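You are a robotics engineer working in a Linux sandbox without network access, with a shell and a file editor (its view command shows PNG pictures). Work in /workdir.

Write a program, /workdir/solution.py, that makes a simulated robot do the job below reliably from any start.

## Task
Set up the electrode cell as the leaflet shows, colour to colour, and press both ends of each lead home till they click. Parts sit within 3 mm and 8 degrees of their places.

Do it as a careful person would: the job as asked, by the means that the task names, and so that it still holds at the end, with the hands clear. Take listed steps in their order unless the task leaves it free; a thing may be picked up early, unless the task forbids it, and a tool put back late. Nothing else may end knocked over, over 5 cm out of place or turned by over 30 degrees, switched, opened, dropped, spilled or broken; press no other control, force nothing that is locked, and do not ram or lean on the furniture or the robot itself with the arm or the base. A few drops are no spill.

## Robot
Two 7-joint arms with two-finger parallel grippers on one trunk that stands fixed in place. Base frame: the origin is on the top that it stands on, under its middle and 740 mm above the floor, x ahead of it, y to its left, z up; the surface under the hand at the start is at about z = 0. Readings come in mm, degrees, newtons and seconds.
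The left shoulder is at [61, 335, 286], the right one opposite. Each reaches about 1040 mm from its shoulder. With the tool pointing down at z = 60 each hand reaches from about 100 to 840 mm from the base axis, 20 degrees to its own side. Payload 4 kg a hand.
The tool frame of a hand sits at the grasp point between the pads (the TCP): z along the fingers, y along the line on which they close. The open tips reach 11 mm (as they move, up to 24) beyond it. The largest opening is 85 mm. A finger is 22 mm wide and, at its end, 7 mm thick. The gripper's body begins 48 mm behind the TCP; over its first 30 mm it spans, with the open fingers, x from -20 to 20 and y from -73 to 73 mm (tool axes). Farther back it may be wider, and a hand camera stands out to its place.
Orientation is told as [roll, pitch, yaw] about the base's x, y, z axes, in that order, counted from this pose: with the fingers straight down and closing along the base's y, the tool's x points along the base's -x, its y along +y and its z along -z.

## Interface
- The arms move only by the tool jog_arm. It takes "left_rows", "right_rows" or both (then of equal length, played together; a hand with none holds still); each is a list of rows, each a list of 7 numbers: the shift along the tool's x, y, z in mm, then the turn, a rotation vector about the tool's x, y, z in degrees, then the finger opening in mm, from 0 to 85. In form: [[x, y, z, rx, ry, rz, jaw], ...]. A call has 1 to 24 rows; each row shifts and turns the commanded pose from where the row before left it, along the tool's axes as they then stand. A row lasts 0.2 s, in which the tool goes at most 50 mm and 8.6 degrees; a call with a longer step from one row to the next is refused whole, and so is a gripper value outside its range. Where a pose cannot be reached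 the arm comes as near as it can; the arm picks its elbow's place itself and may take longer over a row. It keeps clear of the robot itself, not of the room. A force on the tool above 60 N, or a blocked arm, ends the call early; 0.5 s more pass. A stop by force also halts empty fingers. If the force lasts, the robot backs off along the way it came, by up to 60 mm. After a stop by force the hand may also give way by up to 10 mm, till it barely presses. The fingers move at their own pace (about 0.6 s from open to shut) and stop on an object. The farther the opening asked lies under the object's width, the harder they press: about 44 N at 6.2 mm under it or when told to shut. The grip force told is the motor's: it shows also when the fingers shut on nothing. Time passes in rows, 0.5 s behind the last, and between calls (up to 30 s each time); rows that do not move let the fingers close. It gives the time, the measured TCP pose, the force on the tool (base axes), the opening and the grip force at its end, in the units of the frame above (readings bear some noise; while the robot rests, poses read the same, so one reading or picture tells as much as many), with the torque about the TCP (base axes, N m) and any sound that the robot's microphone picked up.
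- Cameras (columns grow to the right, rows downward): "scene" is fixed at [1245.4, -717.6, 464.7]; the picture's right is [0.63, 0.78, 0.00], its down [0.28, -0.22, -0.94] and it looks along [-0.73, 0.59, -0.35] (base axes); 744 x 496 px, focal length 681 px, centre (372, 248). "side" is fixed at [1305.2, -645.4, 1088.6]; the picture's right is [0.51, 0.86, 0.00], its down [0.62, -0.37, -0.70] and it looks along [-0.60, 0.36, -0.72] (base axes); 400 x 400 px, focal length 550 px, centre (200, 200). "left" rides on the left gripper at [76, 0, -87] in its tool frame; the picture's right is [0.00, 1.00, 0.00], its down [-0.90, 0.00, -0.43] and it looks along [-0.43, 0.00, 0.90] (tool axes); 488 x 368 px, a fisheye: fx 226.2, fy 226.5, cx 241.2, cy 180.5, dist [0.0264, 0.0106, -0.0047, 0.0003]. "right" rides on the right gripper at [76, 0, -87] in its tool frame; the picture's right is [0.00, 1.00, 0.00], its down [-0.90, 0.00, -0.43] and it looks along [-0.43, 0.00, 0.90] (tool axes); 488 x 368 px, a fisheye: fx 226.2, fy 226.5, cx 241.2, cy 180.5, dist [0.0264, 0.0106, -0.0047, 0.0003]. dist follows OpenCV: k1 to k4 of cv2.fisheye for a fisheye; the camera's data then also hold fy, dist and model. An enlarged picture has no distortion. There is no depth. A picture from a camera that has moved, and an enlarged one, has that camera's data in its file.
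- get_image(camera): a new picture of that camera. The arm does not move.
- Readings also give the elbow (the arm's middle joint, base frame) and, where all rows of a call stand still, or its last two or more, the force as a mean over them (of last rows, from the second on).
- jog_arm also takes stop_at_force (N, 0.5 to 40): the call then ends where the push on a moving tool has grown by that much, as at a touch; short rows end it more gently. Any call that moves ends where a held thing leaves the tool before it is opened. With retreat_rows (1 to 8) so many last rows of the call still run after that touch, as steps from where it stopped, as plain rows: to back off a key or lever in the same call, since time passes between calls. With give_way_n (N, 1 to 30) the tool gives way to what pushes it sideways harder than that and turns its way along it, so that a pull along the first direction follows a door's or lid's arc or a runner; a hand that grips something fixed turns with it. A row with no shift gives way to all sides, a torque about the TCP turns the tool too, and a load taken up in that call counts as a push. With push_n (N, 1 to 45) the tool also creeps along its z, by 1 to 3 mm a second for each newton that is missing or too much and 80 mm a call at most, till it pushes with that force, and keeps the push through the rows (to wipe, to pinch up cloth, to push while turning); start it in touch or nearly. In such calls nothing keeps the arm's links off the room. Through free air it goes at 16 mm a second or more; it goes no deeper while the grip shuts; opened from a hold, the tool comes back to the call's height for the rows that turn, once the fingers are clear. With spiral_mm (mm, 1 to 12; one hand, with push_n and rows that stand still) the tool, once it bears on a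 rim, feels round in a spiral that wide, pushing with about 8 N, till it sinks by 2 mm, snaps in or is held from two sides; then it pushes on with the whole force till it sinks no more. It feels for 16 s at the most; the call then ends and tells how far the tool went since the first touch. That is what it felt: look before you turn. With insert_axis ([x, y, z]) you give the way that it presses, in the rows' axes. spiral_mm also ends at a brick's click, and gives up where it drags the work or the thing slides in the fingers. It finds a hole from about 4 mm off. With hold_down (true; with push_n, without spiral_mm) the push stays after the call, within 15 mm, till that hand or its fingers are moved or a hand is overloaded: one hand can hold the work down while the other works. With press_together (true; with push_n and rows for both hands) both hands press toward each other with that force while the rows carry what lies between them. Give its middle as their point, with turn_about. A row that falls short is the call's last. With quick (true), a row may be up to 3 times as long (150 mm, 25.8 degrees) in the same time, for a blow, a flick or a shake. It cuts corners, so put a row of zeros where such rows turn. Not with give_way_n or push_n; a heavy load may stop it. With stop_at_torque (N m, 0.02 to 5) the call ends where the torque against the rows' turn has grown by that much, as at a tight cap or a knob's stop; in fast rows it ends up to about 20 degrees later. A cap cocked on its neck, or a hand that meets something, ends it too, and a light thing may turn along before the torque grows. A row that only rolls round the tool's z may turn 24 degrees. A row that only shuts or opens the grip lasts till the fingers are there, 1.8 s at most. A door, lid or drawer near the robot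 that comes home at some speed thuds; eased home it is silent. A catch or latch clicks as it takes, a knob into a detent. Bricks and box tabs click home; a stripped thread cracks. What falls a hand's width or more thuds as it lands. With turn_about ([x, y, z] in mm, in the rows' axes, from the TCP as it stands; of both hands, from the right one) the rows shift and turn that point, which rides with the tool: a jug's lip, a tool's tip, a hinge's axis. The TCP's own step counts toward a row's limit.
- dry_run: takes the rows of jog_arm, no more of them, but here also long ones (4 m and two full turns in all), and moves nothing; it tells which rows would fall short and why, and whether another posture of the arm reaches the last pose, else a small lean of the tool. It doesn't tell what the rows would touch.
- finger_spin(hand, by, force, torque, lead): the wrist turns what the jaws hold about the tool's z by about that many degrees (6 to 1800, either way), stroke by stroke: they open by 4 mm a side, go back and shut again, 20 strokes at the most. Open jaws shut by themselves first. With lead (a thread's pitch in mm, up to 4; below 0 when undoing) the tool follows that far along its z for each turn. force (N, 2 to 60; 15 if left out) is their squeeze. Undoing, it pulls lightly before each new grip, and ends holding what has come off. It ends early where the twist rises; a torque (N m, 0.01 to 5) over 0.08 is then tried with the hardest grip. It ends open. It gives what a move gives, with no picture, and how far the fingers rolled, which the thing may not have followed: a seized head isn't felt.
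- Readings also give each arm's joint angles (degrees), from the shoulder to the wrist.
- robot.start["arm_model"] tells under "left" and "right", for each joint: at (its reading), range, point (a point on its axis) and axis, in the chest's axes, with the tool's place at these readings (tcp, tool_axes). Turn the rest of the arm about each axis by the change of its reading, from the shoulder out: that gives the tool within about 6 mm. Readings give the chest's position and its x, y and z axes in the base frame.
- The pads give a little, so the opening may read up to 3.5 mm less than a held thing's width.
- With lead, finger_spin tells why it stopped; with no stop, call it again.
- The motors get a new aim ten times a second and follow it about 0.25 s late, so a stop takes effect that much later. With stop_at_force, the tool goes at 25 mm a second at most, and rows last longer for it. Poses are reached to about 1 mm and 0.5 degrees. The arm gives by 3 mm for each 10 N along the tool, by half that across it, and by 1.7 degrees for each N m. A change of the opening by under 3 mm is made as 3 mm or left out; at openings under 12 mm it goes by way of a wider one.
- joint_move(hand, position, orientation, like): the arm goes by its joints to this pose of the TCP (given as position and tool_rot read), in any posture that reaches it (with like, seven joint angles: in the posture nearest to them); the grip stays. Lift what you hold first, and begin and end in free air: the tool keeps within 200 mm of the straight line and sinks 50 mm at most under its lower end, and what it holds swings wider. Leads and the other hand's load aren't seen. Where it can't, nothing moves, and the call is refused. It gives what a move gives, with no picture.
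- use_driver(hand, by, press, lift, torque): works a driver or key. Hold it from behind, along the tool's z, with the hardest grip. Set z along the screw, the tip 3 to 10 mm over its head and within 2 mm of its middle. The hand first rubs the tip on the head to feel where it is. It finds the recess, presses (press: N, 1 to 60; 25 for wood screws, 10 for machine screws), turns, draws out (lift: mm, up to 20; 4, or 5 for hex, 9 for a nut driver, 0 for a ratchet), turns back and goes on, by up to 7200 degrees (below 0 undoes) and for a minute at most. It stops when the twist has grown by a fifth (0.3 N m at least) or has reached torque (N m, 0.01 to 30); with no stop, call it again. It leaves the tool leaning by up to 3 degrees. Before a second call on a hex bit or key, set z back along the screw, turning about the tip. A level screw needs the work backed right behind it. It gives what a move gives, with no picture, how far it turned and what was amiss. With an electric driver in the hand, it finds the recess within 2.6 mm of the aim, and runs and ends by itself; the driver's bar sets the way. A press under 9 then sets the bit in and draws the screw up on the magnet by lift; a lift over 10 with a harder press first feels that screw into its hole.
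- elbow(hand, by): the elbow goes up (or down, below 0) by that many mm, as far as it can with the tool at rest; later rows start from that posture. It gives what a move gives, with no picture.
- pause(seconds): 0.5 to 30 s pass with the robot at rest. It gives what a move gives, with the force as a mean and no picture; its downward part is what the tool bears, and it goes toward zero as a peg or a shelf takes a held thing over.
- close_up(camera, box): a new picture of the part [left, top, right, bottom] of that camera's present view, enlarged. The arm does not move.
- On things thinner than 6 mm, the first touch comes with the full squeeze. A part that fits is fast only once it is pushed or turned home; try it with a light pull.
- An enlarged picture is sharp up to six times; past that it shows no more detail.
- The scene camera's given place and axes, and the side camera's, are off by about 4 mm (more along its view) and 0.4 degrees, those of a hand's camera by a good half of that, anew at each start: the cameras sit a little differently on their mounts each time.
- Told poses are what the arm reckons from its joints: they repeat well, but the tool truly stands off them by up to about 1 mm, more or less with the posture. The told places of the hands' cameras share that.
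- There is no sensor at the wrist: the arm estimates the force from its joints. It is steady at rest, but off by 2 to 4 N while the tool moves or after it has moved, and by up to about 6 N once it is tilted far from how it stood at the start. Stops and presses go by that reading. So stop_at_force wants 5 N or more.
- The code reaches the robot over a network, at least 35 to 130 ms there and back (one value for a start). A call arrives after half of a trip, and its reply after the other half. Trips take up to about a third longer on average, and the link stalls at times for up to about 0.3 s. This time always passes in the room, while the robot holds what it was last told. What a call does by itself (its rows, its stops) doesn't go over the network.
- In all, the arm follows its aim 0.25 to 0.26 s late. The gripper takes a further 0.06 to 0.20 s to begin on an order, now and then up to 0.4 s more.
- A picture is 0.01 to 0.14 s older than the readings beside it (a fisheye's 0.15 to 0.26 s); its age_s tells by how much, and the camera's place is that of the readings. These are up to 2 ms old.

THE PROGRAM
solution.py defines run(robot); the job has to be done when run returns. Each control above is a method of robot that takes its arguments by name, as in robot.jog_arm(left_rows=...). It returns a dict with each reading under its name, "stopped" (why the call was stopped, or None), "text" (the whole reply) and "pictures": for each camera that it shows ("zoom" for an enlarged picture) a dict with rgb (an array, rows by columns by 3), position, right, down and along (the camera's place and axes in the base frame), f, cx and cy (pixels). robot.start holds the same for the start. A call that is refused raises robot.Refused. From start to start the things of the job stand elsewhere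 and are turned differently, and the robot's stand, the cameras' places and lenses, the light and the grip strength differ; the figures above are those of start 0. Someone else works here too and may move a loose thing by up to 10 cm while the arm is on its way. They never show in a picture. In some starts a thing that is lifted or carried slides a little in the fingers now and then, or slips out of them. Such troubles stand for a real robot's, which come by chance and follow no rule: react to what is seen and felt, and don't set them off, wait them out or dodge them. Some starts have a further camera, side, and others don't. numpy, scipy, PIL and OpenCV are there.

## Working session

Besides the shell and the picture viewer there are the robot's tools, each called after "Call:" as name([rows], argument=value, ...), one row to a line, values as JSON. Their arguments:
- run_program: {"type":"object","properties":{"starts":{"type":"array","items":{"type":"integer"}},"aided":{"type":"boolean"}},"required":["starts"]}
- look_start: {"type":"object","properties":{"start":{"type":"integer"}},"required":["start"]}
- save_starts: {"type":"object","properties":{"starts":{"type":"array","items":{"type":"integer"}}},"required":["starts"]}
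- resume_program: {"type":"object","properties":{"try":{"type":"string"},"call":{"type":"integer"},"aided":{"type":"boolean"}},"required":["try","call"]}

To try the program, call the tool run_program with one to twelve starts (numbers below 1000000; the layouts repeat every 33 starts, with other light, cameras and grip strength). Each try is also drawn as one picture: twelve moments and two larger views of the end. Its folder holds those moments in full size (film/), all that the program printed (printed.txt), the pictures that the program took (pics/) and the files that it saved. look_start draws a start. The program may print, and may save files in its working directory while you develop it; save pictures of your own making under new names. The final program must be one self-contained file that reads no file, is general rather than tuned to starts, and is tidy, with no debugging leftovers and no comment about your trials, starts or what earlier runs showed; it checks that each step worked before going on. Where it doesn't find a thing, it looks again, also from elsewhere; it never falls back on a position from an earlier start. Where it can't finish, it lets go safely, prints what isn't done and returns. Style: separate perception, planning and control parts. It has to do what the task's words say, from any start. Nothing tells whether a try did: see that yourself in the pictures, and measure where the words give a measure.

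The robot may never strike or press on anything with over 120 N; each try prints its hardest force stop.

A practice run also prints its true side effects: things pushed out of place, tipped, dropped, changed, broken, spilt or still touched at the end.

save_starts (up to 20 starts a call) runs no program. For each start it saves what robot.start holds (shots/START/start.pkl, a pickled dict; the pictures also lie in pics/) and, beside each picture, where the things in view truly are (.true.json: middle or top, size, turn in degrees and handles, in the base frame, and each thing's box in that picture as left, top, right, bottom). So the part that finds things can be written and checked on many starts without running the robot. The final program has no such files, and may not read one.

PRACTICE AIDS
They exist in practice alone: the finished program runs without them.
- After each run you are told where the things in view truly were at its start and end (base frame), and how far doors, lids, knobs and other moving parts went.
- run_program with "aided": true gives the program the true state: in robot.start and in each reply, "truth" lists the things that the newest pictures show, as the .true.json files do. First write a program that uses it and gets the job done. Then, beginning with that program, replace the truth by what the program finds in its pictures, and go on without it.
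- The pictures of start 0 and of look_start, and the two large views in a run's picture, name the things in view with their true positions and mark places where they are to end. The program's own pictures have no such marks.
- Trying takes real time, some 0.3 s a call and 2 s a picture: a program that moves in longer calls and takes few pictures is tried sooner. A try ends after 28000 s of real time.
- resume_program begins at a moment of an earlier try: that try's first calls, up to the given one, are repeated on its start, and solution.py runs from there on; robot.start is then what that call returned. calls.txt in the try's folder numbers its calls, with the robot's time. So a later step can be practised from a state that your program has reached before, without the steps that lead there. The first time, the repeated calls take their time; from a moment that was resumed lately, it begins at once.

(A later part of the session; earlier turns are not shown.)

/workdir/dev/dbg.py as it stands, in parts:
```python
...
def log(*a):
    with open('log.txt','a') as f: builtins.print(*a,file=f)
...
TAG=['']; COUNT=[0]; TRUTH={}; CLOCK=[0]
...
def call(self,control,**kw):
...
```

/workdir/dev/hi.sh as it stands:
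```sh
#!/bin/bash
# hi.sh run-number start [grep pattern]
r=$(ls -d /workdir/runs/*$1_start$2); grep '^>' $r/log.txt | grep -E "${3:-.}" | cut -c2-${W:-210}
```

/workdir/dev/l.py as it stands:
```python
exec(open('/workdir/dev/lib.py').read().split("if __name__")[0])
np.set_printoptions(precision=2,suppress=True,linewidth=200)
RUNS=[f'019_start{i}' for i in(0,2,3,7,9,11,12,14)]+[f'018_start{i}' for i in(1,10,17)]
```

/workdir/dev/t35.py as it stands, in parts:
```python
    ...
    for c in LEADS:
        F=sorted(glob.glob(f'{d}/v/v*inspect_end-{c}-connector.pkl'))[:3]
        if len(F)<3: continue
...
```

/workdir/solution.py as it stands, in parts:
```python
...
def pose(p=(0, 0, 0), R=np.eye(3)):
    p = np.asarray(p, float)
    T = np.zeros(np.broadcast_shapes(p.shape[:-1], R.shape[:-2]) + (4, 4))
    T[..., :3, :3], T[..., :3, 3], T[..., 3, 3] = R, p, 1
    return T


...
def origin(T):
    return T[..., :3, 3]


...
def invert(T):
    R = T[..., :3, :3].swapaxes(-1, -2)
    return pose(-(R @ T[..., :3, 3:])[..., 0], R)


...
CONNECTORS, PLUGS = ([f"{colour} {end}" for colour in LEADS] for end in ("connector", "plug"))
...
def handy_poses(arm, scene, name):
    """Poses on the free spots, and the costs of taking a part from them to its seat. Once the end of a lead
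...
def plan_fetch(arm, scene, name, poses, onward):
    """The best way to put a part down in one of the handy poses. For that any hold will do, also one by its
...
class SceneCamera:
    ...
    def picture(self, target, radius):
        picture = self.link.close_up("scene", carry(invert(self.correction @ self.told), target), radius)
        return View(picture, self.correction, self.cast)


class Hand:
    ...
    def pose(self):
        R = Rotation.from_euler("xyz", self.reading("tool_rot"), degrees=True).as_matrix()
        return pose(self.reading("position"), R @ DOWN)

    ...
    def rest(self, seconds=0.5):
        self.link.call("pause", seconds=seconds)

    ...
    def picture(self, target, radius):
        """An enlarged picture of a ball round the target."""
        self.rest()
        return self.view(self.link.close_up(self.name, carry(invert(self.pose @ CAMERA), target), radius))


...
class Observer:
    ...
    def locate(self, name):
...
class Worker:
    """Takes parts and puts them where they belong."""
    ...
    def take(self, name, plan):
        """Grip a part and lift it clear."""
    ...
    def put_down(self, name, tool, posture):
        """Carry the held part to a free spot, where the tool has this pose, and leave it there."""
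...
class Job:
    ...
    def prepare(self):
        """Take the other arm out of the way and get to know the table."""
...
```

```bash
cd /workdir; cat > dev/x22.py <<'EOF'
def _run(robot):
    job=Job(robot); job.prepare(); S=job.scene; L=job.hand.link; H=job.hand; W=job.worker
    ends=lambda: ' '.join(f"{n[0]}{n.split()[1][0]}{np.array(TRUTH[n]['centre']).astype(int).tolist()}".replace(' ','') for n in CONNECTORS+PLUGS)
    def watch(tag,n):
        for i in range(n): L.call('get_image',camera='scene'); log('> W',tag,CLOCK[0],H.opening,ends(),'thud' in L.readings['text']); H.rest(1.5)
    _l=Worker.lift
    def lift(self,h): watch('grip',4); return _l(self,h)
    Worker.lift=lift
    for n in CONNECTORS:
        with suppress(Trouble):
            job.observer.locate(n)
            if n in S.wedged:
                watch('before',1)
                plan=plan_fetch(H.arm,S,n,*handy_poses(H.arm,S,n))
                if plan.cost==np.inf: log('> W no plan'); continue
                log('> W gape',plan.gape)
                W.take(n,plan); watch('lifted',3)
                TAG[0]='held'; H.picture(origin(H.pose@W.held),40)
                W.put_down(n,plan.goal@invert(W.held),plan.place_posture); watch('down',3)
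                job.observer.locate(n); log('> W threaded',S.threaded)
    watch('end',1)
EOF
cat dev/mk.sh; tail -25 dev/dbg.py; dev/mk.sh src/*.py dev/dbg.py dev/x22.py; python3 -c "import ast;ast.parse(open('solution.py').read())"
```

```text
#!/bin/bash
cd /workdir; cat "$@" > solution.py
Scene.find_ends=fe
_ph=plan_install
def plan_install(arm,scene,name,_f=_ph):
    if sort_of(name) in TAILS: pickle.dump(({k:v for k,v in scene.__dict__.items() if k!='kinds'},name),open(f'v/plan{COUNT[0]}.pk','wb'))
    return _f(arm,scene,name)
_sk2=Hand.seek
def sk2(self,way):
    a=self.pose; _sk2(self,way); log(f'>     seek from {origin(GOAL[0]-a)@way:.1f} to {origin(GOAL[0]-self.pose)@way:.1f}',origin(self.pose-a))
Hand.seek=sk2
_cal=calibrate
def calibrate(series,h):
    c=_cal(series,h); log('> calib',origin(c@CAMERA)-origin(CAMERA),np.round(rotvec(c[:3,:3]),2).tolist(),*[np.array([carry(t@c@invert(t),s) for t,s in S]).round(1).tolist() for S in series]); return c
_tv=Hand.travel
def tv(self,world,stations,posture,cruise=0.0):
    r=_tv(self,world,stations,posture,cruise)
    if not r:
        log('>     no route',self.name,origin(self.aim),origin(stations[0]))
        pickle.dump(dict(solids=world.solids,sp=self.spheres(),start=self.aim,q=self.joints,st=stations,po=posture,cruise=cruise,hand=self.name),open(f'v/route{COUNT[0]}.pk','wb'))
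    return r
Hand.travel=tv
_run=run
def run(robot):
    try: _run(robot)
    except Exception as e: log('> EXC',repr(e),[f'{f.name}:{f.lineno}' for f in traceback.extract_tb(e.__traceback__)][-7:]); builtins.print('EXC',repr(e))
    log('> end cpu',round(time.process_time()),'clock',CLOCK[0])
```

Call:
run_program(starts=[5,16,18,20,89,26,27,94], aided=true)

```text
start 5: the program ran to its end; ended at 187 s after 117 calls; force stops 0; side effects: none; picture: runs/059_start5/film.png
truly, at the start (base frame, mm): glass cell middle [289.0, -285.0, 30.0], turned 67.0 degrees; stirring magnet middle [608.0, -212.0, 6.0], turned -109.0 degrees; cell lid middle [421.0, -255.0, 11.0], turned -99.0 degrees; green electrode middle [268.0, -156.0, 51.0], turned -19.0 degrees; red electrode middle [192.0, -130.0, 51.0], turned -19.0 degrees; blue electrode middle [306.0, -168.0, 51.0], turned -19.0 degrees; yellow gas tube middle [230.0, -143.0, 52.0], turned -19.0 degrees; green connector middle [734.0, -246.0, 7.0], turned 167.0 degrees; green plug middle [843.0, -203.0, 6.0], turned -91.0 degrees; red connector middle [655.0, -10.0, 8.0], turned -27.0 degrees; red plug middle [859.0, -147.0, 6.0], turned 96.0 degrees; blue connector middle [518.0, 28.0, 8.0], turned 86.0 degrees; blue plug middle [801.0, -18.0, 6.0], turned 96.0 degrees; leaflet middle [594.0, 219.0, 133.0], turned -1.0 degrees; potentiostat middle [530.0, -118.0, 56.0], turned 0.0 degrees; blue lead middle [682.0, -11.0, 4.0]
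truly, at the end (base frame, mm): glass cell middle [289.0, -285.0, 30.0], turned 67.0 degrees; stirring magnet middle [608.0, -212.0, 6.0], turned -109.0 degrees; cell lid middle [421.0, -255.0, 11.0], turned -99.0 degrees; green electrode middle [268.0, -156.0, 51.0], turned -19.0 degrees; red electrode middle [192.0, -130.0, 51.0], turned -19.0 degrees; blue electrode middle [306.0, -168.0, 51.0], turned -19.0 degrees; yellow gas tube middle [230.0, -143.0, 52.0], turned -19.0 degrees; green connector middle [627.0, -291.0, 6.0], turned -165.0 degrees; green plug middle [846.0, -194.0, 6.0], turned -136.0 degrees; red connector middle [655.0, -10.0, 8.0], turned -27.0 degrees; red plug middle [859.0, -147.0, 6.0], turned 95.0 degrees; blue connector middle [518.0, 28.0, 8.0], turned 86.0 degrees; blue plug middle [801.0, -18.0, 6.0], turned 96.0 degrees; potentiostat middle [530.0, -118.0, 56.0], turned 0.0 degrees; blue lead middle [682.0, -11.0, 4.0]; leaflet middle [594.0, 219.0, 133.0], turned -1.0 degrees

start 16: the program ran to its end; ended at 233 s after 154 calls; force stops 0; side effects: none; picture: runs/059_start16/film.png
truly, at the start (base frame, mm): glass cell middle [276.0, -17.0, 30.0], turned 99.0 degrees; stirring magnet middle [428.0, 7.0, 6.0], turned 158.0 degrees; cell lid middle [478.0, -283.0, 11.0], turned 48.0 degrees; green electrode middle [267.0, -226.0, 51.0], turned 9.0 degrees; red electrode middle [188.0, -239.0, 51.0], turned 9.0 degrees; blue electrode middle [306.0, -219.0, 51.0], turned 9.0 degrees; yellow gas tube middle [227.0, -232.0, 52.0], turned 9.0 degrees; green connector middle [622.0, -16.0, 8.0], turned 152.0 degrees; green plug middle [714.0, -290.0, 6.0], turned -109.0 degrees; red connector middle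 [587.0, -324.0, 7.0], turned -156.0 degrees; red plug middle [811.0, -239.0, 6.0], turned 118.0 degrees; blue connector middle [481.0, 6.0, 8.0], turned 51.0 degrees; blue plug middle [733.0, -84.0, 6.0], turned 82.0 degrees; potentiostat middle [530.0, -118.0, 56.0], turned 0.0 degrees; leaflet middle [480.0, 166.0, 133.0], turned -7.0 degrees; blue lead middle [648.0, -50.0, 5.0]
truly, at the end (base frame, mm): glass cell middle [276.0, -17.0, 30.0], turned 99.0 degrees; stirring magnet middle [428.0, 7.0, 6.0], turned 158.0 degrees; cell lid middle [478.0, -283.0, 11.0], turned 48.0 degrees; green electrode middle [267.0, -226.0, 51.0], turned 9.0 degrees; red electrode middle [188.0, -239.0, 51.0], turned 9.0 degrees; blue electrode middle [306.0, -219.0, 51.0], turned 9.0 degrees; yellow gas tube middle [227.0, -232.0, 52.0], turned 9.0 degrees; green connector middle [588.0, -266.0, 10.0], turned -159.0 degrees; green plug middle [679.0, -80.0, 11.0], turned -176.0 degrees; red connector middle [647.0, -419.0, -11.0], turned -90.0 degrees; red plug middle [802.0, -230.0, 6.0], turned 94.0 degrees; blue connector middle [480.0, 8.0, 7.0], turned 61.0 degrees; blue plug middle [727.0, -73.0, 6.0], turned -130.0 degrees; red lead middle [715.0, -314.0, 2.0]; green lead middle [624.0, -149.0, 63.0]; potentiostat middle [530.0, -118.0, 56.0], turned 0.0 degrees

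start 18: the program ran to its end; ended at 216 s after 139 calls; force stops 0; side effects: none; picture: runs/059_start18/film.png
truly, at the start (base frame, mm): glass cell middle [654.0, -277.0, 30.0], turned 9.0 degrees; stirring magnet middle [745.0, -297.0, 6.0], turned 119.0 degrees; cell lid middle [380.0, -316.0, 11.0], turned 45.0 degrees; green electrode middle [297.0, -102.0, 51.0], turned -11.0 degrees; red electrode middle [219.0, -87.0, 51.0], turned -11.0 degrees; blue electrode middle [337.0, -109.0, 51.0], turned -11.0 degrees; yellow gas tube middle [258.0, -94.0, 52.0], turned -11.0 degrees; green connector middle [766.0, -80.0, 8.0], turned -115.0 degrees; green plug middle [796.0, -342.0, 6.0], turned -86.0 degrees; red connector middle [511.0, 23.0, 8.0], turned -165.0 degrees; red plug middle [768.0, -173.0, 6.0], turned 94.0 degrees; blue connector middle [784.0, -34.0, 8.0], turned 162.0 degrees; blue plug middle [894.0, 7.0, 6.0], turned 98.0 degrees; leaflet middle [484.0, 180.0, 133.0], turned -8.0 degrees; electrode holder middle [278.0, -98.0, 27.0], turned -11.0 degrees; potentiostat middle [580.0, -118.0, 56.0], turned 0.0 degrees
truly, at the end (base frame, mm): glass cell middle [654.0, -277.0, 30.0], turned 9.0 degrees; stirring magnet middle [745.0, -297.0, 6.0], turned 119.0 degrees; cell lid middle [380.0, -316.0, 11.0], turned 45.0 degrees; green electrode middle [297.0, -102.0, 51.0], turned -11.0 degrees; red electrode middle [219.0, -87.0, 51.0], turned -11.0 degrees; blue electrode middle [337.0, -109.0, 51.0], turned -11.0 degrees; yellow gas tube middle [258.0, -94.0, 52.0], turned -11.0 degrees; green connector middle [766.0, -80.0, 8.0], turned -114.0 degrees; green plug middle [796.0, -343.0, 6.0], turned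 -86.0 degrees; red connector middle [507.0, 20.0, 7.0], turned -159.0 degrees; red plug middle [767.0, -174.0, 6.0], turned 96.0 degrees; blue connector middle [573.0, -266.0, 6.0], turned -101.0 degrees; blue plug middle [785.0, -63.0, 6.0], turned 14.0 degrees; leaflet middle [484.0, 180.0, 133.0], turned -8.0 degrees; potentiostat middle [580.0, -118.0, 56.0], turned 0.0 degrees; red lead middle [661.0, -57.0, 4.0]

start 20: the program ran to its end; ended at 148 s after 88 calls; force stops 0; side effects: none; picture: runs/059_start20/film.png
truly, at the start (base frame, mm): glass cell middle [704.0, -305.0, 30.0], turned 83.0 degrees; stirring magnet middle [331.0, 61.0, 6.0], turned 32.0 degrees; cell lid middle [161.0, -298.0, 11.0], turned 169.0 degrees; green electrode middle [416.0, -249.0, 51.0], turned 3.0 degrees; red electrode middle [336.0, -254.0, 51.0], turned 3.0 degrees; blue electrode middle [456.0, -247.0, 51.0], turned 3.0 degrees; yellow gas tube middle [376.0, -251.0, 52.0], turned 3.0 degrees; green connector middle [580.0, -245.0, 8.0], turned 75.0 degrees; green plug middle [881.0, -250.0, 6.0], turned -81.0 degrees; red connector middle [790.0, -140.0, 8.0], turned 132.0 degrees; red plug middle [894.0, -98.0, 6.0], turned -90.0 degrees; blue connector middle [620.0, -333.0, 8.0], turned 138.0 degrees; blue plug middle [801.0, -66.0, 6.0], turned 74.0 degrees; electrode holder middle [396.0, -250.0, 27.0], turned 3.0 degrees; leaflet middle [647.0, 207.0, 133.0], turned -6.0 degrees; potentiostat middle [580.0, -118.0, 56.0], turned 0.0 degrees
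truly, at the end (base frame, mm): glass cell middle [704.0, -305.0, 30.0], turned 83.0 degrees; stirring magnet middle [331.0, 61.0, 6.0], turned 32.0 degrees; cell lid middle [161.0, -298.0, 11.0], turned 169.0 degrees; green electrode middle [416.0, -249.0, 51.0], turned 3.0 degrees; red electrode middle [336.0, -254.0, 51.0], turned 3.0 degrees; blue electrode middle [456.0, -247.0, 51.0], turned 3.0 degrees; yellow gas tube middle [376.0, -251.0, 52.0], turned 3.0 degrees; green connector middle [580.0, -245.0, 8.0], turned 75.0 degrees; green plug middle [881.0, -250.0, 6.0], turned -81.0 degrees; red connector middle [790.0, -140.0, 8.0], turned 132.0 degrees; red plug middle [894.0, -98.0, 6.0], turned -90.0 degrees; blue connector middle [620.0, -333.0, 8.0], turned 138.0 degrees; blue plug middle [801.0, -66.0, 6.0], turned 74.0 degrees; potentiostat middle [580.0, -118.0, 56.0], turned 0.0 degrees; blue lead middle [727.0, -199.0, 5.0]; green lead middle [759.0, -214.0, 3.0]

start 89: the program ran to its end; ended at 152 s after 100 calls; force stops 0; side effects: none; picture: runs/059_start89/film.png
truly, at the start (base frame, mm): glass cell middle [591.0, -6.0, 30.0], turned 173.0 degrees; stirring magnet middle [310.0, -343.0, 6.0], turned 50.0 degrees; cell lid middle [468.0, -288.0, 11.0], turned -2.0 degrees; green electrode middle [230.0, -86.0, 51.0], turned -36.0 degrees; red electrode middle [165.0, -40.0, 51.0], turned -36.0 degrees; blue electrode middle [263.0, -110.0, 51.0], turned -36.0 degrees; yellow gas tube middle [198.0, -63.0, 52.0], turned -36.0 degrees; green connector middle [734.0, -242.0, 9.0], turned 159.0 degrees; green plug middle [845.0, -208.0, 8.0], turned -141.0 degrees; red connector middle [576.0, -295.0,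 7.0], turned 66.0 degrees; red plug middle [726.0, -154.0, 6.0], turned 100.0 degrees; blue connector middle [778.0, -384.0, 7.0], turned 119.0 degrees; blue plug middle [747.0, -57.0, 6.0], turned 104.0 degrees; leaflet middle [531.0, 202.0, 133.0], turned 0.0 degrees; potentiostat middle [530.0, -118.0, 56.0], turned 0.0 degrees; electrode holder middle [214.0, -75.0, 27.0], turned -36.0 degrees
truly, at the end (base frame, mm): glass cell middle [591.0, -6.0, 30.0], turned 173.0 degrees; stirring magnet middle [310.0, -343.0, 6.0], turned 50.0 degrees; cell lid middle [468.0, -288.0, 11.0], turned -2.0 degrees; green electrode middle [230.0, -86.0, 51.0], turned -36.0 degrees; red electrode middle [165.0, -40.0, 51.0], turned -36.0 degrees; blue electrode middle [263.0, -110.0, 51.0], turned -36.0 degrees; yellow gas tube middle [198.0, -63.0, 52.0], turned -36.0 degrees; green connector middle [807.0, -180.0, 11.0], turned -169.0 degrees; green plug middle [847.0, -208.0, 8.0], turned -154.0 degrees; red connector middle [577.0, -294.0, 7.0], turned 62.0 degrees; red plug middle [726.0, -154.0, 6.0], turned 97.0 degrees; blue connector middle [779.0, -382.0, 7.0], turned 106.0 degrees; blue plug middle [747.0, -57.0, 6.0], turned 107.0 degrees; potentiostat middle [530.0, -118.0, 56.0], turned 0.0 degrees; red lead middle [736.0, -225.0, 2.0]; blue lead middle [815.0, -198.0, 4.0]

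start 26: the program ran to its end; ended at 146 s after 97 calls; force stops 0; side effects: none; picture: runs/059_start26/film.png
truly, at the start (base frame, mm): glass cell middle [616.0, -272.0, 30.0], turned 6.0 degrees; stirring magnet middle [263.0, -309.0, 6.0], turned 48.0 degrees; cell lid middle [310.0, -221.0, 11.0], turned 173.0 degrees; green electrode middle [228.0, -55.0, 51.0], turned 34.0 degrees; red electrode middle [161.0, -100.0, 51.0], turned 34.0 degrees; blue electrode middle [261.0, -33.0, 51.0], turned 34.0 degrees; yellow gas tube middle [195.0, -78.0, 52.0], turned 34.0 degrees; green connector middle [687.0, -296.0, 8.0], turned -34.0 degrees; green plug middle [844.0, -206.0, 6.0], turned -101.0 degrees; red connector middle [438.0, -368.0, 7.0], turned -40.0 degrees; red plug middle [712.0, -269.0, 6.0], turned 85.0 degrees; blue connector middle [487.0, -267.0, 6.0], turned -121.0 degrees; blue plug middle [786.0, -110.0, 6.0], turned 72.0 degrees; leaflet middle [555.0, 194.0, 133.0], turned -17.0 degrees; red lead middle [613.0, -322.0, 2.0]; potentiostat middle [530.0, -118.0, 56.0], turned 0.0 degrees
truly, at the end (base frame, mm): glass cell middle [616.0, -272.0, 30.0], turned 6.0 degrees; stirring magnet middle [263.0, -309.0, 6.0], turned 48.0 degrees; cell lid middle [310.0, -221.0, 11.0], turned 173.0 degrees; green electrode middle [228.0, -55.0, 51.0], turned 34.0 degrees; red electrode middle [161.0, -100.0, 51.0], turned 34.0 degrees; blue electrode middle [261.0, -33.0, 51.0], turned 34.0 degrees; yellow gas tube middle [195.0, -78.0, 52.0], turned 34.0 degrees; green connector middle [687.0, -296.0, 8.0], turned -34.0 degrees; green plug middle [844.0, -206.0, 6.0], turned -101.0 degrees; red connector middle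 [438.0, -368.0, 7.0], turned -40.0 degrees; red plug middle [712.0, -269.0, 6.0], turned 85.0 degrees; blue connector middle [491.0, -259.0, 8.0], turned -80.0 degrees; blue plug middle [792.0, -109.0, 6.0], turned 74.0 degrees; red lead middle [613.0, -322.0, 2.0]; potentiostat middle [530.0, -118.0, 56.0], turned 0.0 degrees; blue lead middle [650.0, -187.0, 3.0]

start 27: the program ran to its end; ended at 155 s after 97 calls; force stops 0; side effects: none; picture: runs/059_start27/film.png
truly, at the start (base frame, mm): glass cell middle [476.0, -335.0, 30.0], turned -164.0 degrees; stirring magnet middle [499.0, -227.0, 6.0], turned 70.0 degrees; cell lid middle [78.0, -222.0, 11.0], turned -89.0 degrees; green electrode middle [257.0, -3.0, 51.0], turned 23.0 degrees; red electrode middle [183.0, -34.0, 51.0], turned 23.0 degrees; blue electrode middle [293.0, 13.0, 51.0], turned 23.0 degrees; yellow gas tube middle [220.0, -18.0, 52.0], turned 23.0 degrees; green connector middle [569.0, -244.0, 8.0], turned 166.0 degrees; green plug middle [870.0, -284.0, 6.0], turned -93.0 degrees; red connector middle [510.0, -26.0, 6.0], turned -118.0 degrees; red plug middle [801.0, -177.0, 6.0], turned -81.0 degrees; blue connector middle [697.0, -15.0, 7.0], turned 173.0 degrees; blue plug middle [736.0, -74.0, 6.0], turned 90.0 degrees; potentiostat middle [530.0, -118.0, 56.0], turned 0.0 degrees; electrode holder middle [238.0, -10.0, 27.0], turned 23.0 degrees; leaflet middle [626.0, 188.0, 133.0], turned 3.0 degrees
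truly, at the end (base frame, mm): glass cell middle [476.0, -335.0, 30.0], turned -164.0 degrees; stirring magnet middle [499.0, -227.0, 6.0], turned 70.0 degrees; cell lid middle [78.0, -222.0, 11.0], turned -89.0 degrees; green electrode middle [257.0, -3.0, 51.0], turned 23.0 degrees; red electrode middle [183.0, -34.0, 51.0], turned 23.0 degrees; blue electrode middle [293.0, 13.0, 51.0], turned 23.0 degrees; yellow gas tube middle [220.0, -18.0, 52.0], turned 23.0 degrees; green connector middle [480.0, -198.0, 10.0], turned 151.0 degrees; green plug middle [635.0, -285.0, 6.0], turned -38.0 degrees; red connector middle [510.0, -26.0, 6.0], turned -118.0 degrees; red plug middle [801.0, -177.0, 6.0], turned -81.0 degrees; blue connector middle [697.0, -15.0, 7.0], turned 173.0 degrees; blue plug middle [736.0, -74.0, 6.0], turned 90.0 degrees; potentiostat middle [530.0, -118.0, 56.0], turned 0.0 degrees; electrode holder middle [238.0, -10.0, 27.0], turned 23.0 degrees; green lead middle [607.0, -224.0, 3.0]

start 94: the program ran to its end; ended at 215 s after 138 calls; force stops 0; side effects: none; picture: runs/059_start94/film.png
truly, at the start (base frame, mm): glass cell middle [521.0, 11.0, 30.0], turned 179.0 degrees; stirring magnet middle [604.0, -266.0, 6.0], turned -114.0 degrees; cell lid middle [198.0, -312.0, 11.0], turned -85.0 degrees; green electrode middle [239.0, -179.0, 51.0], turned -14.0 degrees; red electrode middle [162.0, -159.0, 51.0], turned -14.0 degrees; blue electrode middle [278.0, -189.0, 51.0], turned -14.0 degrees; yellow gas tube middle [201.0, -169.0, 52.0], turned -14.0 degrees; green connector middle [780.0, -268.0, 7.0], turned -78.0 degrees; green plug middle [918.0, -187.0, 6.0], turned 10.0 degrees; red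 connector middle [724.0, -145.0, 6.0], turned -135.0 degrees; red plug middle [844.0, -100.0, 6.0], turned -99.0 degrees; blue connector middle [735.0, -34.0, 7.0], turned 158.0 degrees; blue plug middle [843.0, 1.0, 6.0], turned 74.0 degrees; leaflet middle [504.0, 182.0, 133.0], turned 3.0 degrees; potentiostat middle [530.0, -118.0, 56.0], turned 0.0 degrees
truly, at the end (base frame, mm): glass cell middle [521.0, 11.0, 30.0], turned 179.0 degrees; stirring magnet middle [604.0, -266.0, 6.0], turned -114.0 degrees; cell lid middle [198.0, -312.0, 11.0], turned -85.0 degrees; green electrode middle [239.0, -179.0, 51.0], turned -14.0 degrees; red electrode middle [162.0, -159.0, 51.0], turned -14.0 degrees; blue electrode middle [278.0, -189.0, 51.0], turned -14.0 degrees; yellow gas tube middle [201.0, -169.0, 52.0], turned -14.0 degrees; green connector middle [780.0, -268.0, 7.0], turned -78.0 degrees; green plug middle [918.0, -187.0, 6.0], turned 11.0 degrees; red connector middle [724.0, -145.0, 6.0], turned -135.0 degrees; red plug middle [841.0, -103.0, 6.0], turned -89.0 degrees; blue connector middle [699.0, -254.0, 6.0], turned -170.0 degrees; blue plug middle [841.0, -2.0, 6.0], turned -159.0 degrees; potentiostat middle [530.0, -118.0, 56.0], turned 0.0 degrees; blue lead middle [811.0, -181.0, 4.0]; red lead middle [844.0, -173.0, 2.0]
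```

```bash
cd /workdir; for s in 5 16 18 20 89 26 27 94; do echo == $s; W=190 dev/hi.sh 059 $s 'W |take|TROUBLE|EXC|plan_fetch' | awk '{k=$0; sub(/ W [a-z]+ [0-9.]+ /,"",k); if(k!=p)print; p=k}' | sed 's/ False//'; done
```

```text
== 5
 W before 128.0 30.4 bc[518,28,8] gc[734,-246,7] rc[655,-10,8] bp[801,-18,6] gp[843,-203,6] rp[859,-147,6]
#79 plan_fetch green connector = Plan(6.1 tilt 90 G[  3.3  18.8 -16.5] to [ 640.5 -296.9    7.5]z[-0.29, 0.96, 0.0]y-162.9) 
 W gape 22.0
 W grip 145.8 14.7 bc[518,28,8] gc[736,-242,12] rc[655,-10,8] bp[801,-18,6] gp[843,-203,6] rp[859,-147,6]
#96 take green connector  
 W lifted 156.4 14.7 bc[518,28,8] gc[736,-243,48] rc[655,-10,8] bp[801,-18,6] gp[843,-203,6] rp[859,-147,6]
 W lifted 158.5 14.7 bc[518,28,8] gc[736,-243,47] rc[655,-10,8] bp[801,-18,6] gp[843,-203,6] rp[859,-147,6]
#105 put_down green connector TROUBLE the arm was stopped on its way true#105 [627, -291, 6] y-165 t87
 W end 182.7 4.8 bc[518,28,8] gc[627,-291,6] rc[655,-10,8] bp[801,-18,6] gp[846,-194,6] rp[859,-147,6]
== 16
 W before 121.2 30.4 bc[481,6,8] gc[622,-16,8] rc[587,-324,7] bp[733,-84,6] gp[714,-290,6] rp[811,-239,6]
#78 plan_fetch green connector = Plan(23.1 tilt -80 G[ 6.  23.2 -7. ] to [ 580.7 -256.1    7.5]z[-0.08, 1.0, 0.0]y-175.5) 
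 W gape 38.0
 W grip 142.4 14.0 bc[482,6,8] gc[623,-25,15] rc[644,-418,-13] bp[733,-84,6] gp[714,-304,6] rp[809,-238,6]
 W grip 144.5 14.4 bc[482,6,8] gc[624,-24,15] rc[644,-418,-13] bp[733,-84,6] gp[714,-304,6] rp[809,-238,6]
#96 take green connector  
 W lifted 152.8 14.4 bc[482,6,7] gc[624,-25,51] rc[644,-418,-13] bp[733,-84,6] gp[714,-303,6] rp[809,-238,6]
 W down 172.9 44.8 bc[480,8,7] gc[588,-266,10] rc[647,-419,-11] bp[727,-73,6] gp[679,-80,11] rp[802,-230,6]
 W threaded set()
 W before 219.6 44.8 bc[480,8,7] gc[588,-266,10] rc[647,-419,-11] bp[727,-73,6] gp[679,-80,11] rp[802,-230,6]
#148 plan_fetch red connector = Plan(12.6 tilt -128 G[ 2.1 21.  -2.4] to [ 400.8 -296.6    7.5]z[1.0, -0.04, 0.0]y87.6) 
 W gape 45.5
#152 take red connector TROUBLE the red connector isn't where it was true#152 [647, -419, -11] y-90 t111
 W end 230.3 44.8 bc[480,8,7] gc[588,-266,10] rc[647,-419,-11] bp[727,-73,6] gp[679,-80,11] rp[802,-230,6]
== 18
 W before 108.2 30.4 bc[784,-34,8] gc[766,-80,8] rc[511,23,8] bp[894,7,6] gp[796,-342,6] rp[768,-173,6]
#69 plan_fetch blue connector = Plan(16.0 tilt 133 G[ 4.1 20.6 -1.2] to [ 570.4 -258.9    7.5]z[-0.64, 0.77, 0.0]y-139.9) 
 W gape 37.782209443280664
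 W grip 130.0 20.7 bc[783,-35,8] gc[766,-80,8] rc[511,23,8] bp[894,7,6] gp[796,-342,6] rp[768,-173,6]
 W grip 132.2 21.1 bc[784,-35,8] gc[766,-80,8] rc[511,23,8] bp[894,7,6] gp[796,-342,6] rp[768,-173,6]
#86 take blue connector  
 W lifted 140.8 21.1 bc[783,-35,43] gc[766,-80,8] rc[511,23,8] bp[894,7,6] gp[796,-342,6] rp[768,-173,6]
 W down 162.2 45.2 bc[573,-266,6] gc[766,-80,8] rc[507,20,7] bp[785,-63,6] gp[796,-343,6] rp[767,-174,6]
 W threaded set()
 W end 212.1 45.2 bc[573,-266,6] gc[766,-80,8] rc[507,20,7] bp[785,-63,6] gp[796,-343,6] rp[767,-174,6]
== 20
 W end 142.9 30.4 bc[620,-333,8] gc[580,-245,8] rc[790,-140,8] bp[801,-66,6] gp[881,-250,6] rp[894,-98,6]
== 89
 W before 118.0 29.9 bc[778,-384,7] gc[734,-242,9] rc[576,-295,7] bp[747,-57,6] gp[845,-208,8] rp[726,-154,6]
#78 plan_fetch green connector = Plan(7.3 tilt 90 G[  8.2  19.8 -12.5] to [ 640.8 -296.3    7.5]z[-0.12, 0.99, 0.0]y-173.1) 
 W gape 22.0
#89 take green connector TROUBLE the fingers don't hold the green connector true#89 [807, -180, 11] y-169 t92
 W end 148.0 22.4 bc[779,-382,7] gc[807,-180,11] rc[577,-294,7] bp[747,-57,6] gp[847,-208,8] rp[726,-154,6]
== 26
 W before 101.9 30.0 bc[487,-267,6] gc[687,-296,8] rc[438,-368,7] bp[786,-110,6] gp[844,-206,6] rp[712,-269,6]
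#69 plan_fetch blue connector = Plan(3.8 tilt -105 G[-18.6   9.1  -4. ] to [ 520.2 -259.7    7.5]z[-0.85, 0.53, 0.0]y-122.3) 
 W gape 22.0
#77 take blue connector TROUBLE something is under the fingers true#77 [491, -259, 8] y-80 t90
 W end 142.2 22.0 bc[491,-259,8] gc[687,-296,8] rc[438,-368,7] bp[792,-109,6] gp[844,-206,6] rp[712,-269,6]
== 27
 W before 120.5 30.0 bc[697,-15,7] gc[569,-244,8] rc[510,-26,6] bp[736,-74,6] gp[870,-284,6] rp[801,-177,6]
#78 plan_fetch green connector = Plan(3.4 tilt 90 G[  1.9  18.7 -12.5] to [ 578.8 -257.3    7.5]z[0.22, 0.98, 0.0]y167.4) 
 W gape 22.0
#86 take green connector TROUBLE something is under the fingers true#86 [480, -198, 10] y151 t49
 W end 150.3 21.8 bc[697,-15,7] gc[480,-198,10] rc[510,-26,6] bp[736,-74,6] gp[635,-285,6] rp[801,-177,6]
== 94
 W before 106.0 29.6 bc[735,-34,7] gc[780,-268,7] rc[724,-145,6] bp[843,1,6] gp[918,-187,6] rp[844,-100,6]
#69 plan_fetch blue connector = Plan(3.5 tilt -75 G[ 1.1 20.9 -6.9] to [ 699.5 -257.3    7.5]z[-0.37, -0.93, 0.0]y-22.0) 
 W gape 22.0
 W grip 127.5 14.8 bc[737,-37,7] gc[780,-268,7] rc[724,-145,6] bp[843,2,6] gp[918,-187,6] rp[843,-99,6]
 W grip 129.7 14.8 bc[737,-37,7] gc[780,-268,7] rc[724,-145,6] bp[843,2,6] gp[917,-187,6] rp[843,-99,6]
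 W grip 131.8 14.8 bc[737,-36,7] gc[780,-268,7] rc[724,-145,6] bp[843,2,6] gp[917,-187,6] rp[843,-99,6]
#86 take blue connector  
 W lifted 138.2 14.8 bc[734,-35,37] gc[780,-268,7] rc[724,-145,6] bp[843,2,6] gp[918,-187,6] rp[843,-99,6]
 W down 158.0 44.8 bc[699,-254,6] gc[780,-268,7] rc[724,-145,6] bp[841,-2,6] gp[918,-187,6] rp[841,-103,6]
 W threaded {'blue connector'}
 W end 209.8 44.8 bc[699,-254,6] gc[780,-268,7] rc[724,-145,6] bp[841,-2,6] gp[918,-187,6] rp[841,-103,6]
```

```bash
cd /workdir; cat dev/cr.py; for s in 5 16 18 89 26 27 94; do ls runs/059_start$s/v | grep -E 'inspect|refine' | tr '\n' ' ' | sed 's/_inspect_end-/ /g; s/-connector.pkl//g; s/_refine-/R/g'; echo; done
```

```text
# cr.py cols run_start:colour-end:n1,n2,...  : crops round the true place of an end, in the dumps at or just before these calls
exec(open('/workdir/dev/l.py').read())
ims=[];names=[];R=float(os.environ.get('R',36))
for a in sys.argv[2:]:
    run,name,ns=a.split(':'); name=name.replace('-',' '); name+=' connector' if ' ' not in name else ''
    F=sorted(glob.glob(f'/workdir/runs/{run.replace("_","_start")}/v/v0*.pkl')+glob.glob(f'/workdir/runs/{run.replace("_","_start")}/v/v1*.pkl'))
    for n in ns.split(','):
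        f=[f for f in F if int(os.path.basename(f)[1:5])<=int(n)][-1]; v=loadv(f); t=raw(f)['truth'][name]
        p=np.array(t['centre'],float); x,y=v.project(p); k=v.focal[0]/norm(p-v.eye)*R
        M=np.array([[k/110,0,x-k],[0,k/110,y-k]]); ims.append(cv2.warpAffine(v.rgb,M,(220,220),flags=cv2.WARP_INVERSE_MAP|cv2.INTER_CUBIC)); names.append(f"{run[4:]} {os.path.basename(f)[1:5]} t{t['tilt']}")
tile(ims,int(sys.argv[1]),1,names=names)
v0021_inspect-potentiostat.pkl v0024_inspect-potentiostat.pkl v0048_inspect-potentiostat.pkl v0051_inspect-potentiostat.pkl v0055_inspect-holder.pkl v0058_inspect-holder.pkl v0061 blue v0064 blue v0067 blue v0070 green v0073 green v0077 green v0083Rgreen v0108 red v0111 red v0115 red 
v0021_inspect-potentiostat.pkl v0024_inspect-potentiostat.pkl v0048_inspect-potentiostat.pkl v0051_inspect-potentiostat.pkl v0055_inspect-holder.pkl v0058_inspect-holder.pkl v0061 blue v0064 blue v0067 blue v0070 green v0073 green v0076 green v0083Rgreen v0122 green v0125 green v0128 green v0131 red v0134 red v0137 red v0140 red v0143 red v0146 red v0152Rred 
v0021_inspect-potentiostat.pkl v0024_inspect-potentiostat.pkl v0048_inspect-potentiostat.pkl v0051_inspect-potentiostat.pkl v0055_inspect-holder.pkl v0058_inspect-holder.pkl v0061 blue v0064 blue v0067 blue v0073Rblue v0112 blue v0115 blue v0118 blue v0121 green v0124 green v0128 green v0131 red v0134 red v0137 red 
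v0021_inspect-potentiostat.pkl v0024_inspect-potentiostat.pkl v0048_inspect-potentiostat.pkl v0051_inspect-potentiostat.pkl v0055_inspect-holder.pkl v0058_inspect-holder.pkl v0061 blue v0064 blue v0067 blue v0070 green v0073 green v0076 green v0082Rgreen v0092 red v0095 red v0098 red 
v0021_inspect-potentiostat.pkl v0024_inspect-potentiostat.pkl v0048_inspect-potentiostat.pkl v0051_inspect-potentiostat.pkl v0055_inspect-holder.pkl v0058_inspect-holder.pkl v0061 blue v0064 blue v0067 blue v0073Rblue v0080 green v0083 green v0086 green v0089 red v0092 red v0095 red 
v0021_inspect-potentiostat.pkl v0024_inspect-potentiostat.pkl v0048_inspect-potentiostat.pkl v0051_inspect-potentiostat.pkl v0055_inspect-holder.pkl v0058_inspect-holder.pkl v0061 blue v0064 blue v0067 blue v0070 green v0073 green v0076 green v0082Rgreen v0089 red v0092 red v0095 red 
v0021_inspect-potentiostat.pkl v0024_inspect-potentiostat.pkl v0048_inspect-potentiostat.pkl v0051_inspect-potentiostat.pkl v0055_inspect-holder.pkl v0058_inspect-holder.pkl v0061 blue v0064 blue v0067 blue v0073Rblue v0112 blue v0115 blue v0118 blue v0121 green v0124 green v0127 green v0130 red v0133 red v0136 red 
```

```bash
cd /workdir; R=30 python3 dev/cr.py 6 059_5:green:70,73,77 059_16:green:70,73,76 059_18:blue:61,64,67 059_89:green:70,73,76 059_26:blue:61,64,67 059_27:green:70,73,76 059_94:blue:61,64,67,112,115,118; ls runs/059_start20/v | grep red
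```

```text
v0079_inspect_end-red-connector.pkl
v0082_inspect_end-red-connector.pkl
v0086_inspect_end-red-connector.pkl
```

View /tmp/v.png

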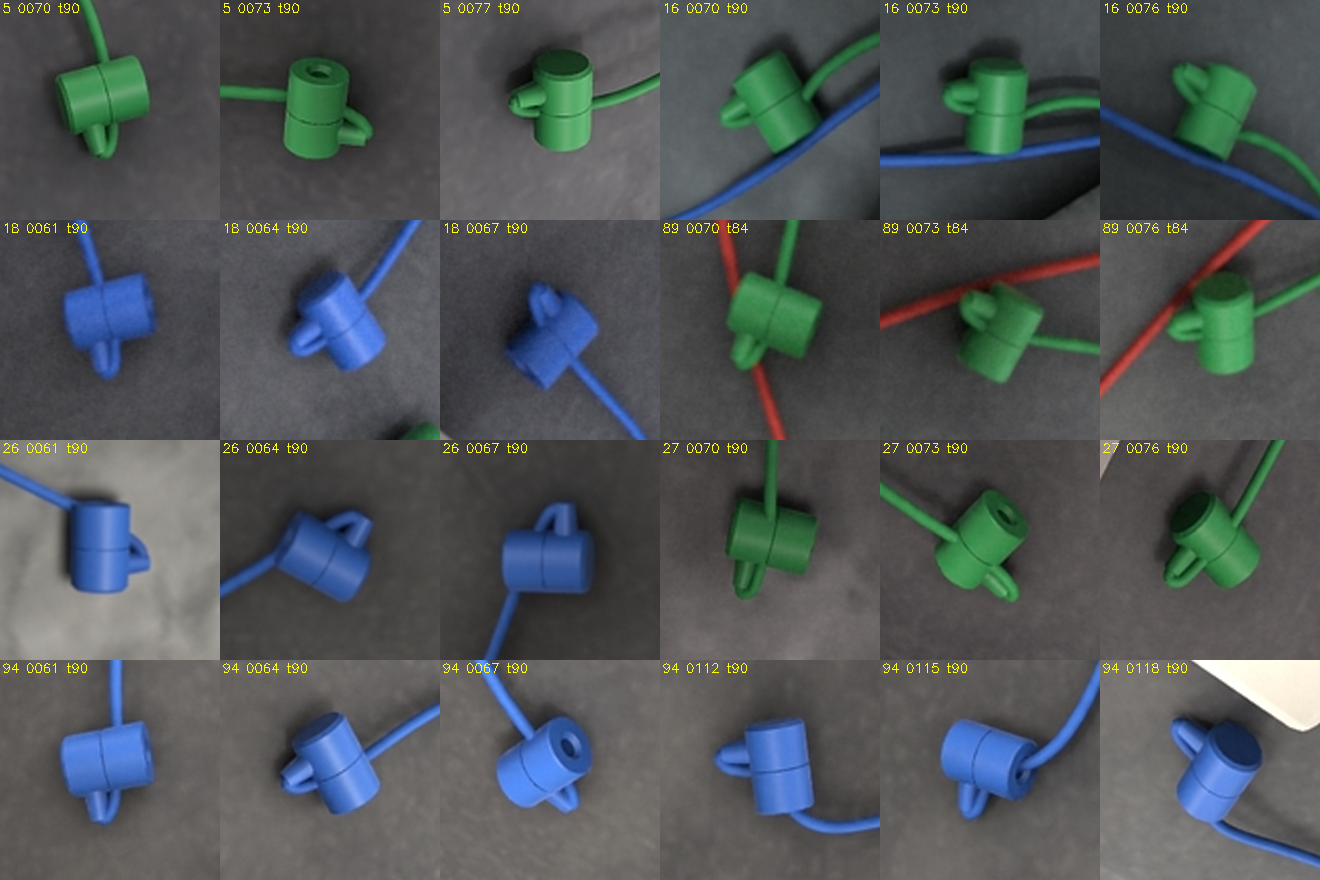

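```bash
cd /workdir; for f in b_view c_things d_motion e_plan f_hand g_observer; do diff /tmp/src_055/$f.py src/$f.py; done; cat dev/ed.py; R=40 python3 dev/cr.py 2 058_26:blue:170 
```

```text
215c215
<         self.lifted = set()             # colours of the leads that have hung free, and so can't be wedged
---
>         self.handled = set()            # parts that have been gripped; a lead isn't wedged after that
299,300c299,303
<         return trace_cable(colour_of(name), views, Obstacles(self.solids(["potentiostat", name])),
<                            carry(tails, TAILS[sort_of(name)]), axis(tails, 2 if sort_of(name) == "plug" else 0))
---
>         starts, ways = carry(tails, TAILS[sort_of(name)]), axis(tails, 2 if sort_of(name) == "plug" else 0)
>         if name in self.wedged:                           # then it leaves the body anywhere
>             ways = heading(np.arange(0, 360, 3))
>             starts = origin(self.poses[name]) * [1, 1, 0] + 22 * ways + 3.5 * Z
>         return trace_cable(colour_of(name), views, Obstacles(self.solids(["potentiostat", name])), starts, ways)
324c327
<                 mark(self.wedged, name, colour not in self.lifted and is_wedged(self.poses[name], colour, views))
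---
>                 mark(self.wedged, name, self.handled.isdisjoint(ends_of(colour)) and is_wedged(self.poses[name], colour, views))
348a349,363
> def plan_tether(arm, scene, name, cord):
>     """Tool poses and postures to pinch a connector's cable where that lies on the table, with the lower edge of the
>     fingertips. It should be just so far from the connector that the fingers are shut before a leap gets there."""
>     sure = np.flatnonzero((cord.lengths > 24) & (cord.errors < 4) & (cord.places[:, 2] < 7))
>     which, tilt, flip = grid(sure, np.arange(-50, 51, 10), [0, 180])
>     which = which.astype(int)
>     R = frame(-Z, cord.directions[which] * [1, 1, 0]) @ turn(Z, flip) @ turn(Y, tilt)
>     edges = np.c_[-11 * np.sign(R[:, 2, 0].round(2)), 0 * tilt, tip_reach(CORD_GAPE) + 0 * tilt]
>     tools = pose(cord.places[which] * [1, 1, 0] - Z, R) @ pose(-edges)
>     postures, cost = reach_costs(arm, scene.obstacles([name], -5), tools, CORD_GAPE)
>     strands = [(scene.cables[colour], 0 if colour == colour_of(name) else 14, 12) for colour in LEADS]
>     cost += (((cord.lengths - 100) / 30) ** 2 + cord.errors)[which] + abs(tilt) / 15 + shunned(scene, tools)
>     return [(tools[i], postures[i]) for i in cheapest(cost + tangle(tools, CORD_GAPE, strands))[:5]]
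> 
> 
368a384,385
>     if name in scene.threaded:                            # the other hand has to get under it
>         cost += lean / 5 + 10 * np.maximum(0.5 - axis(tools[:, 2], 2) @ unit(X - 0.5 * scene.open_side * Y), 0)
import glob
def _p(f): return glob.glob(f'/workdir/src/{f}_*.py')[0] if len(f)==1 else '/workdir/'+f
def sub(f,a,b,n=1):
    f=_p(f); s=open(f).read(); assert s.count(a)>=1,(f,a); assert n==0 or s.count(a)==n,(f,a,s.count(a)); open(f,'w').write(s.replace(a,b))
def between(f,a,b,new):
    f=_p(f); s=open(f).read(); i=s.index(a); j=s.index(b,i+1) if b else len(s); open(f,'w').write(s[:i]+new+s[j:])
```

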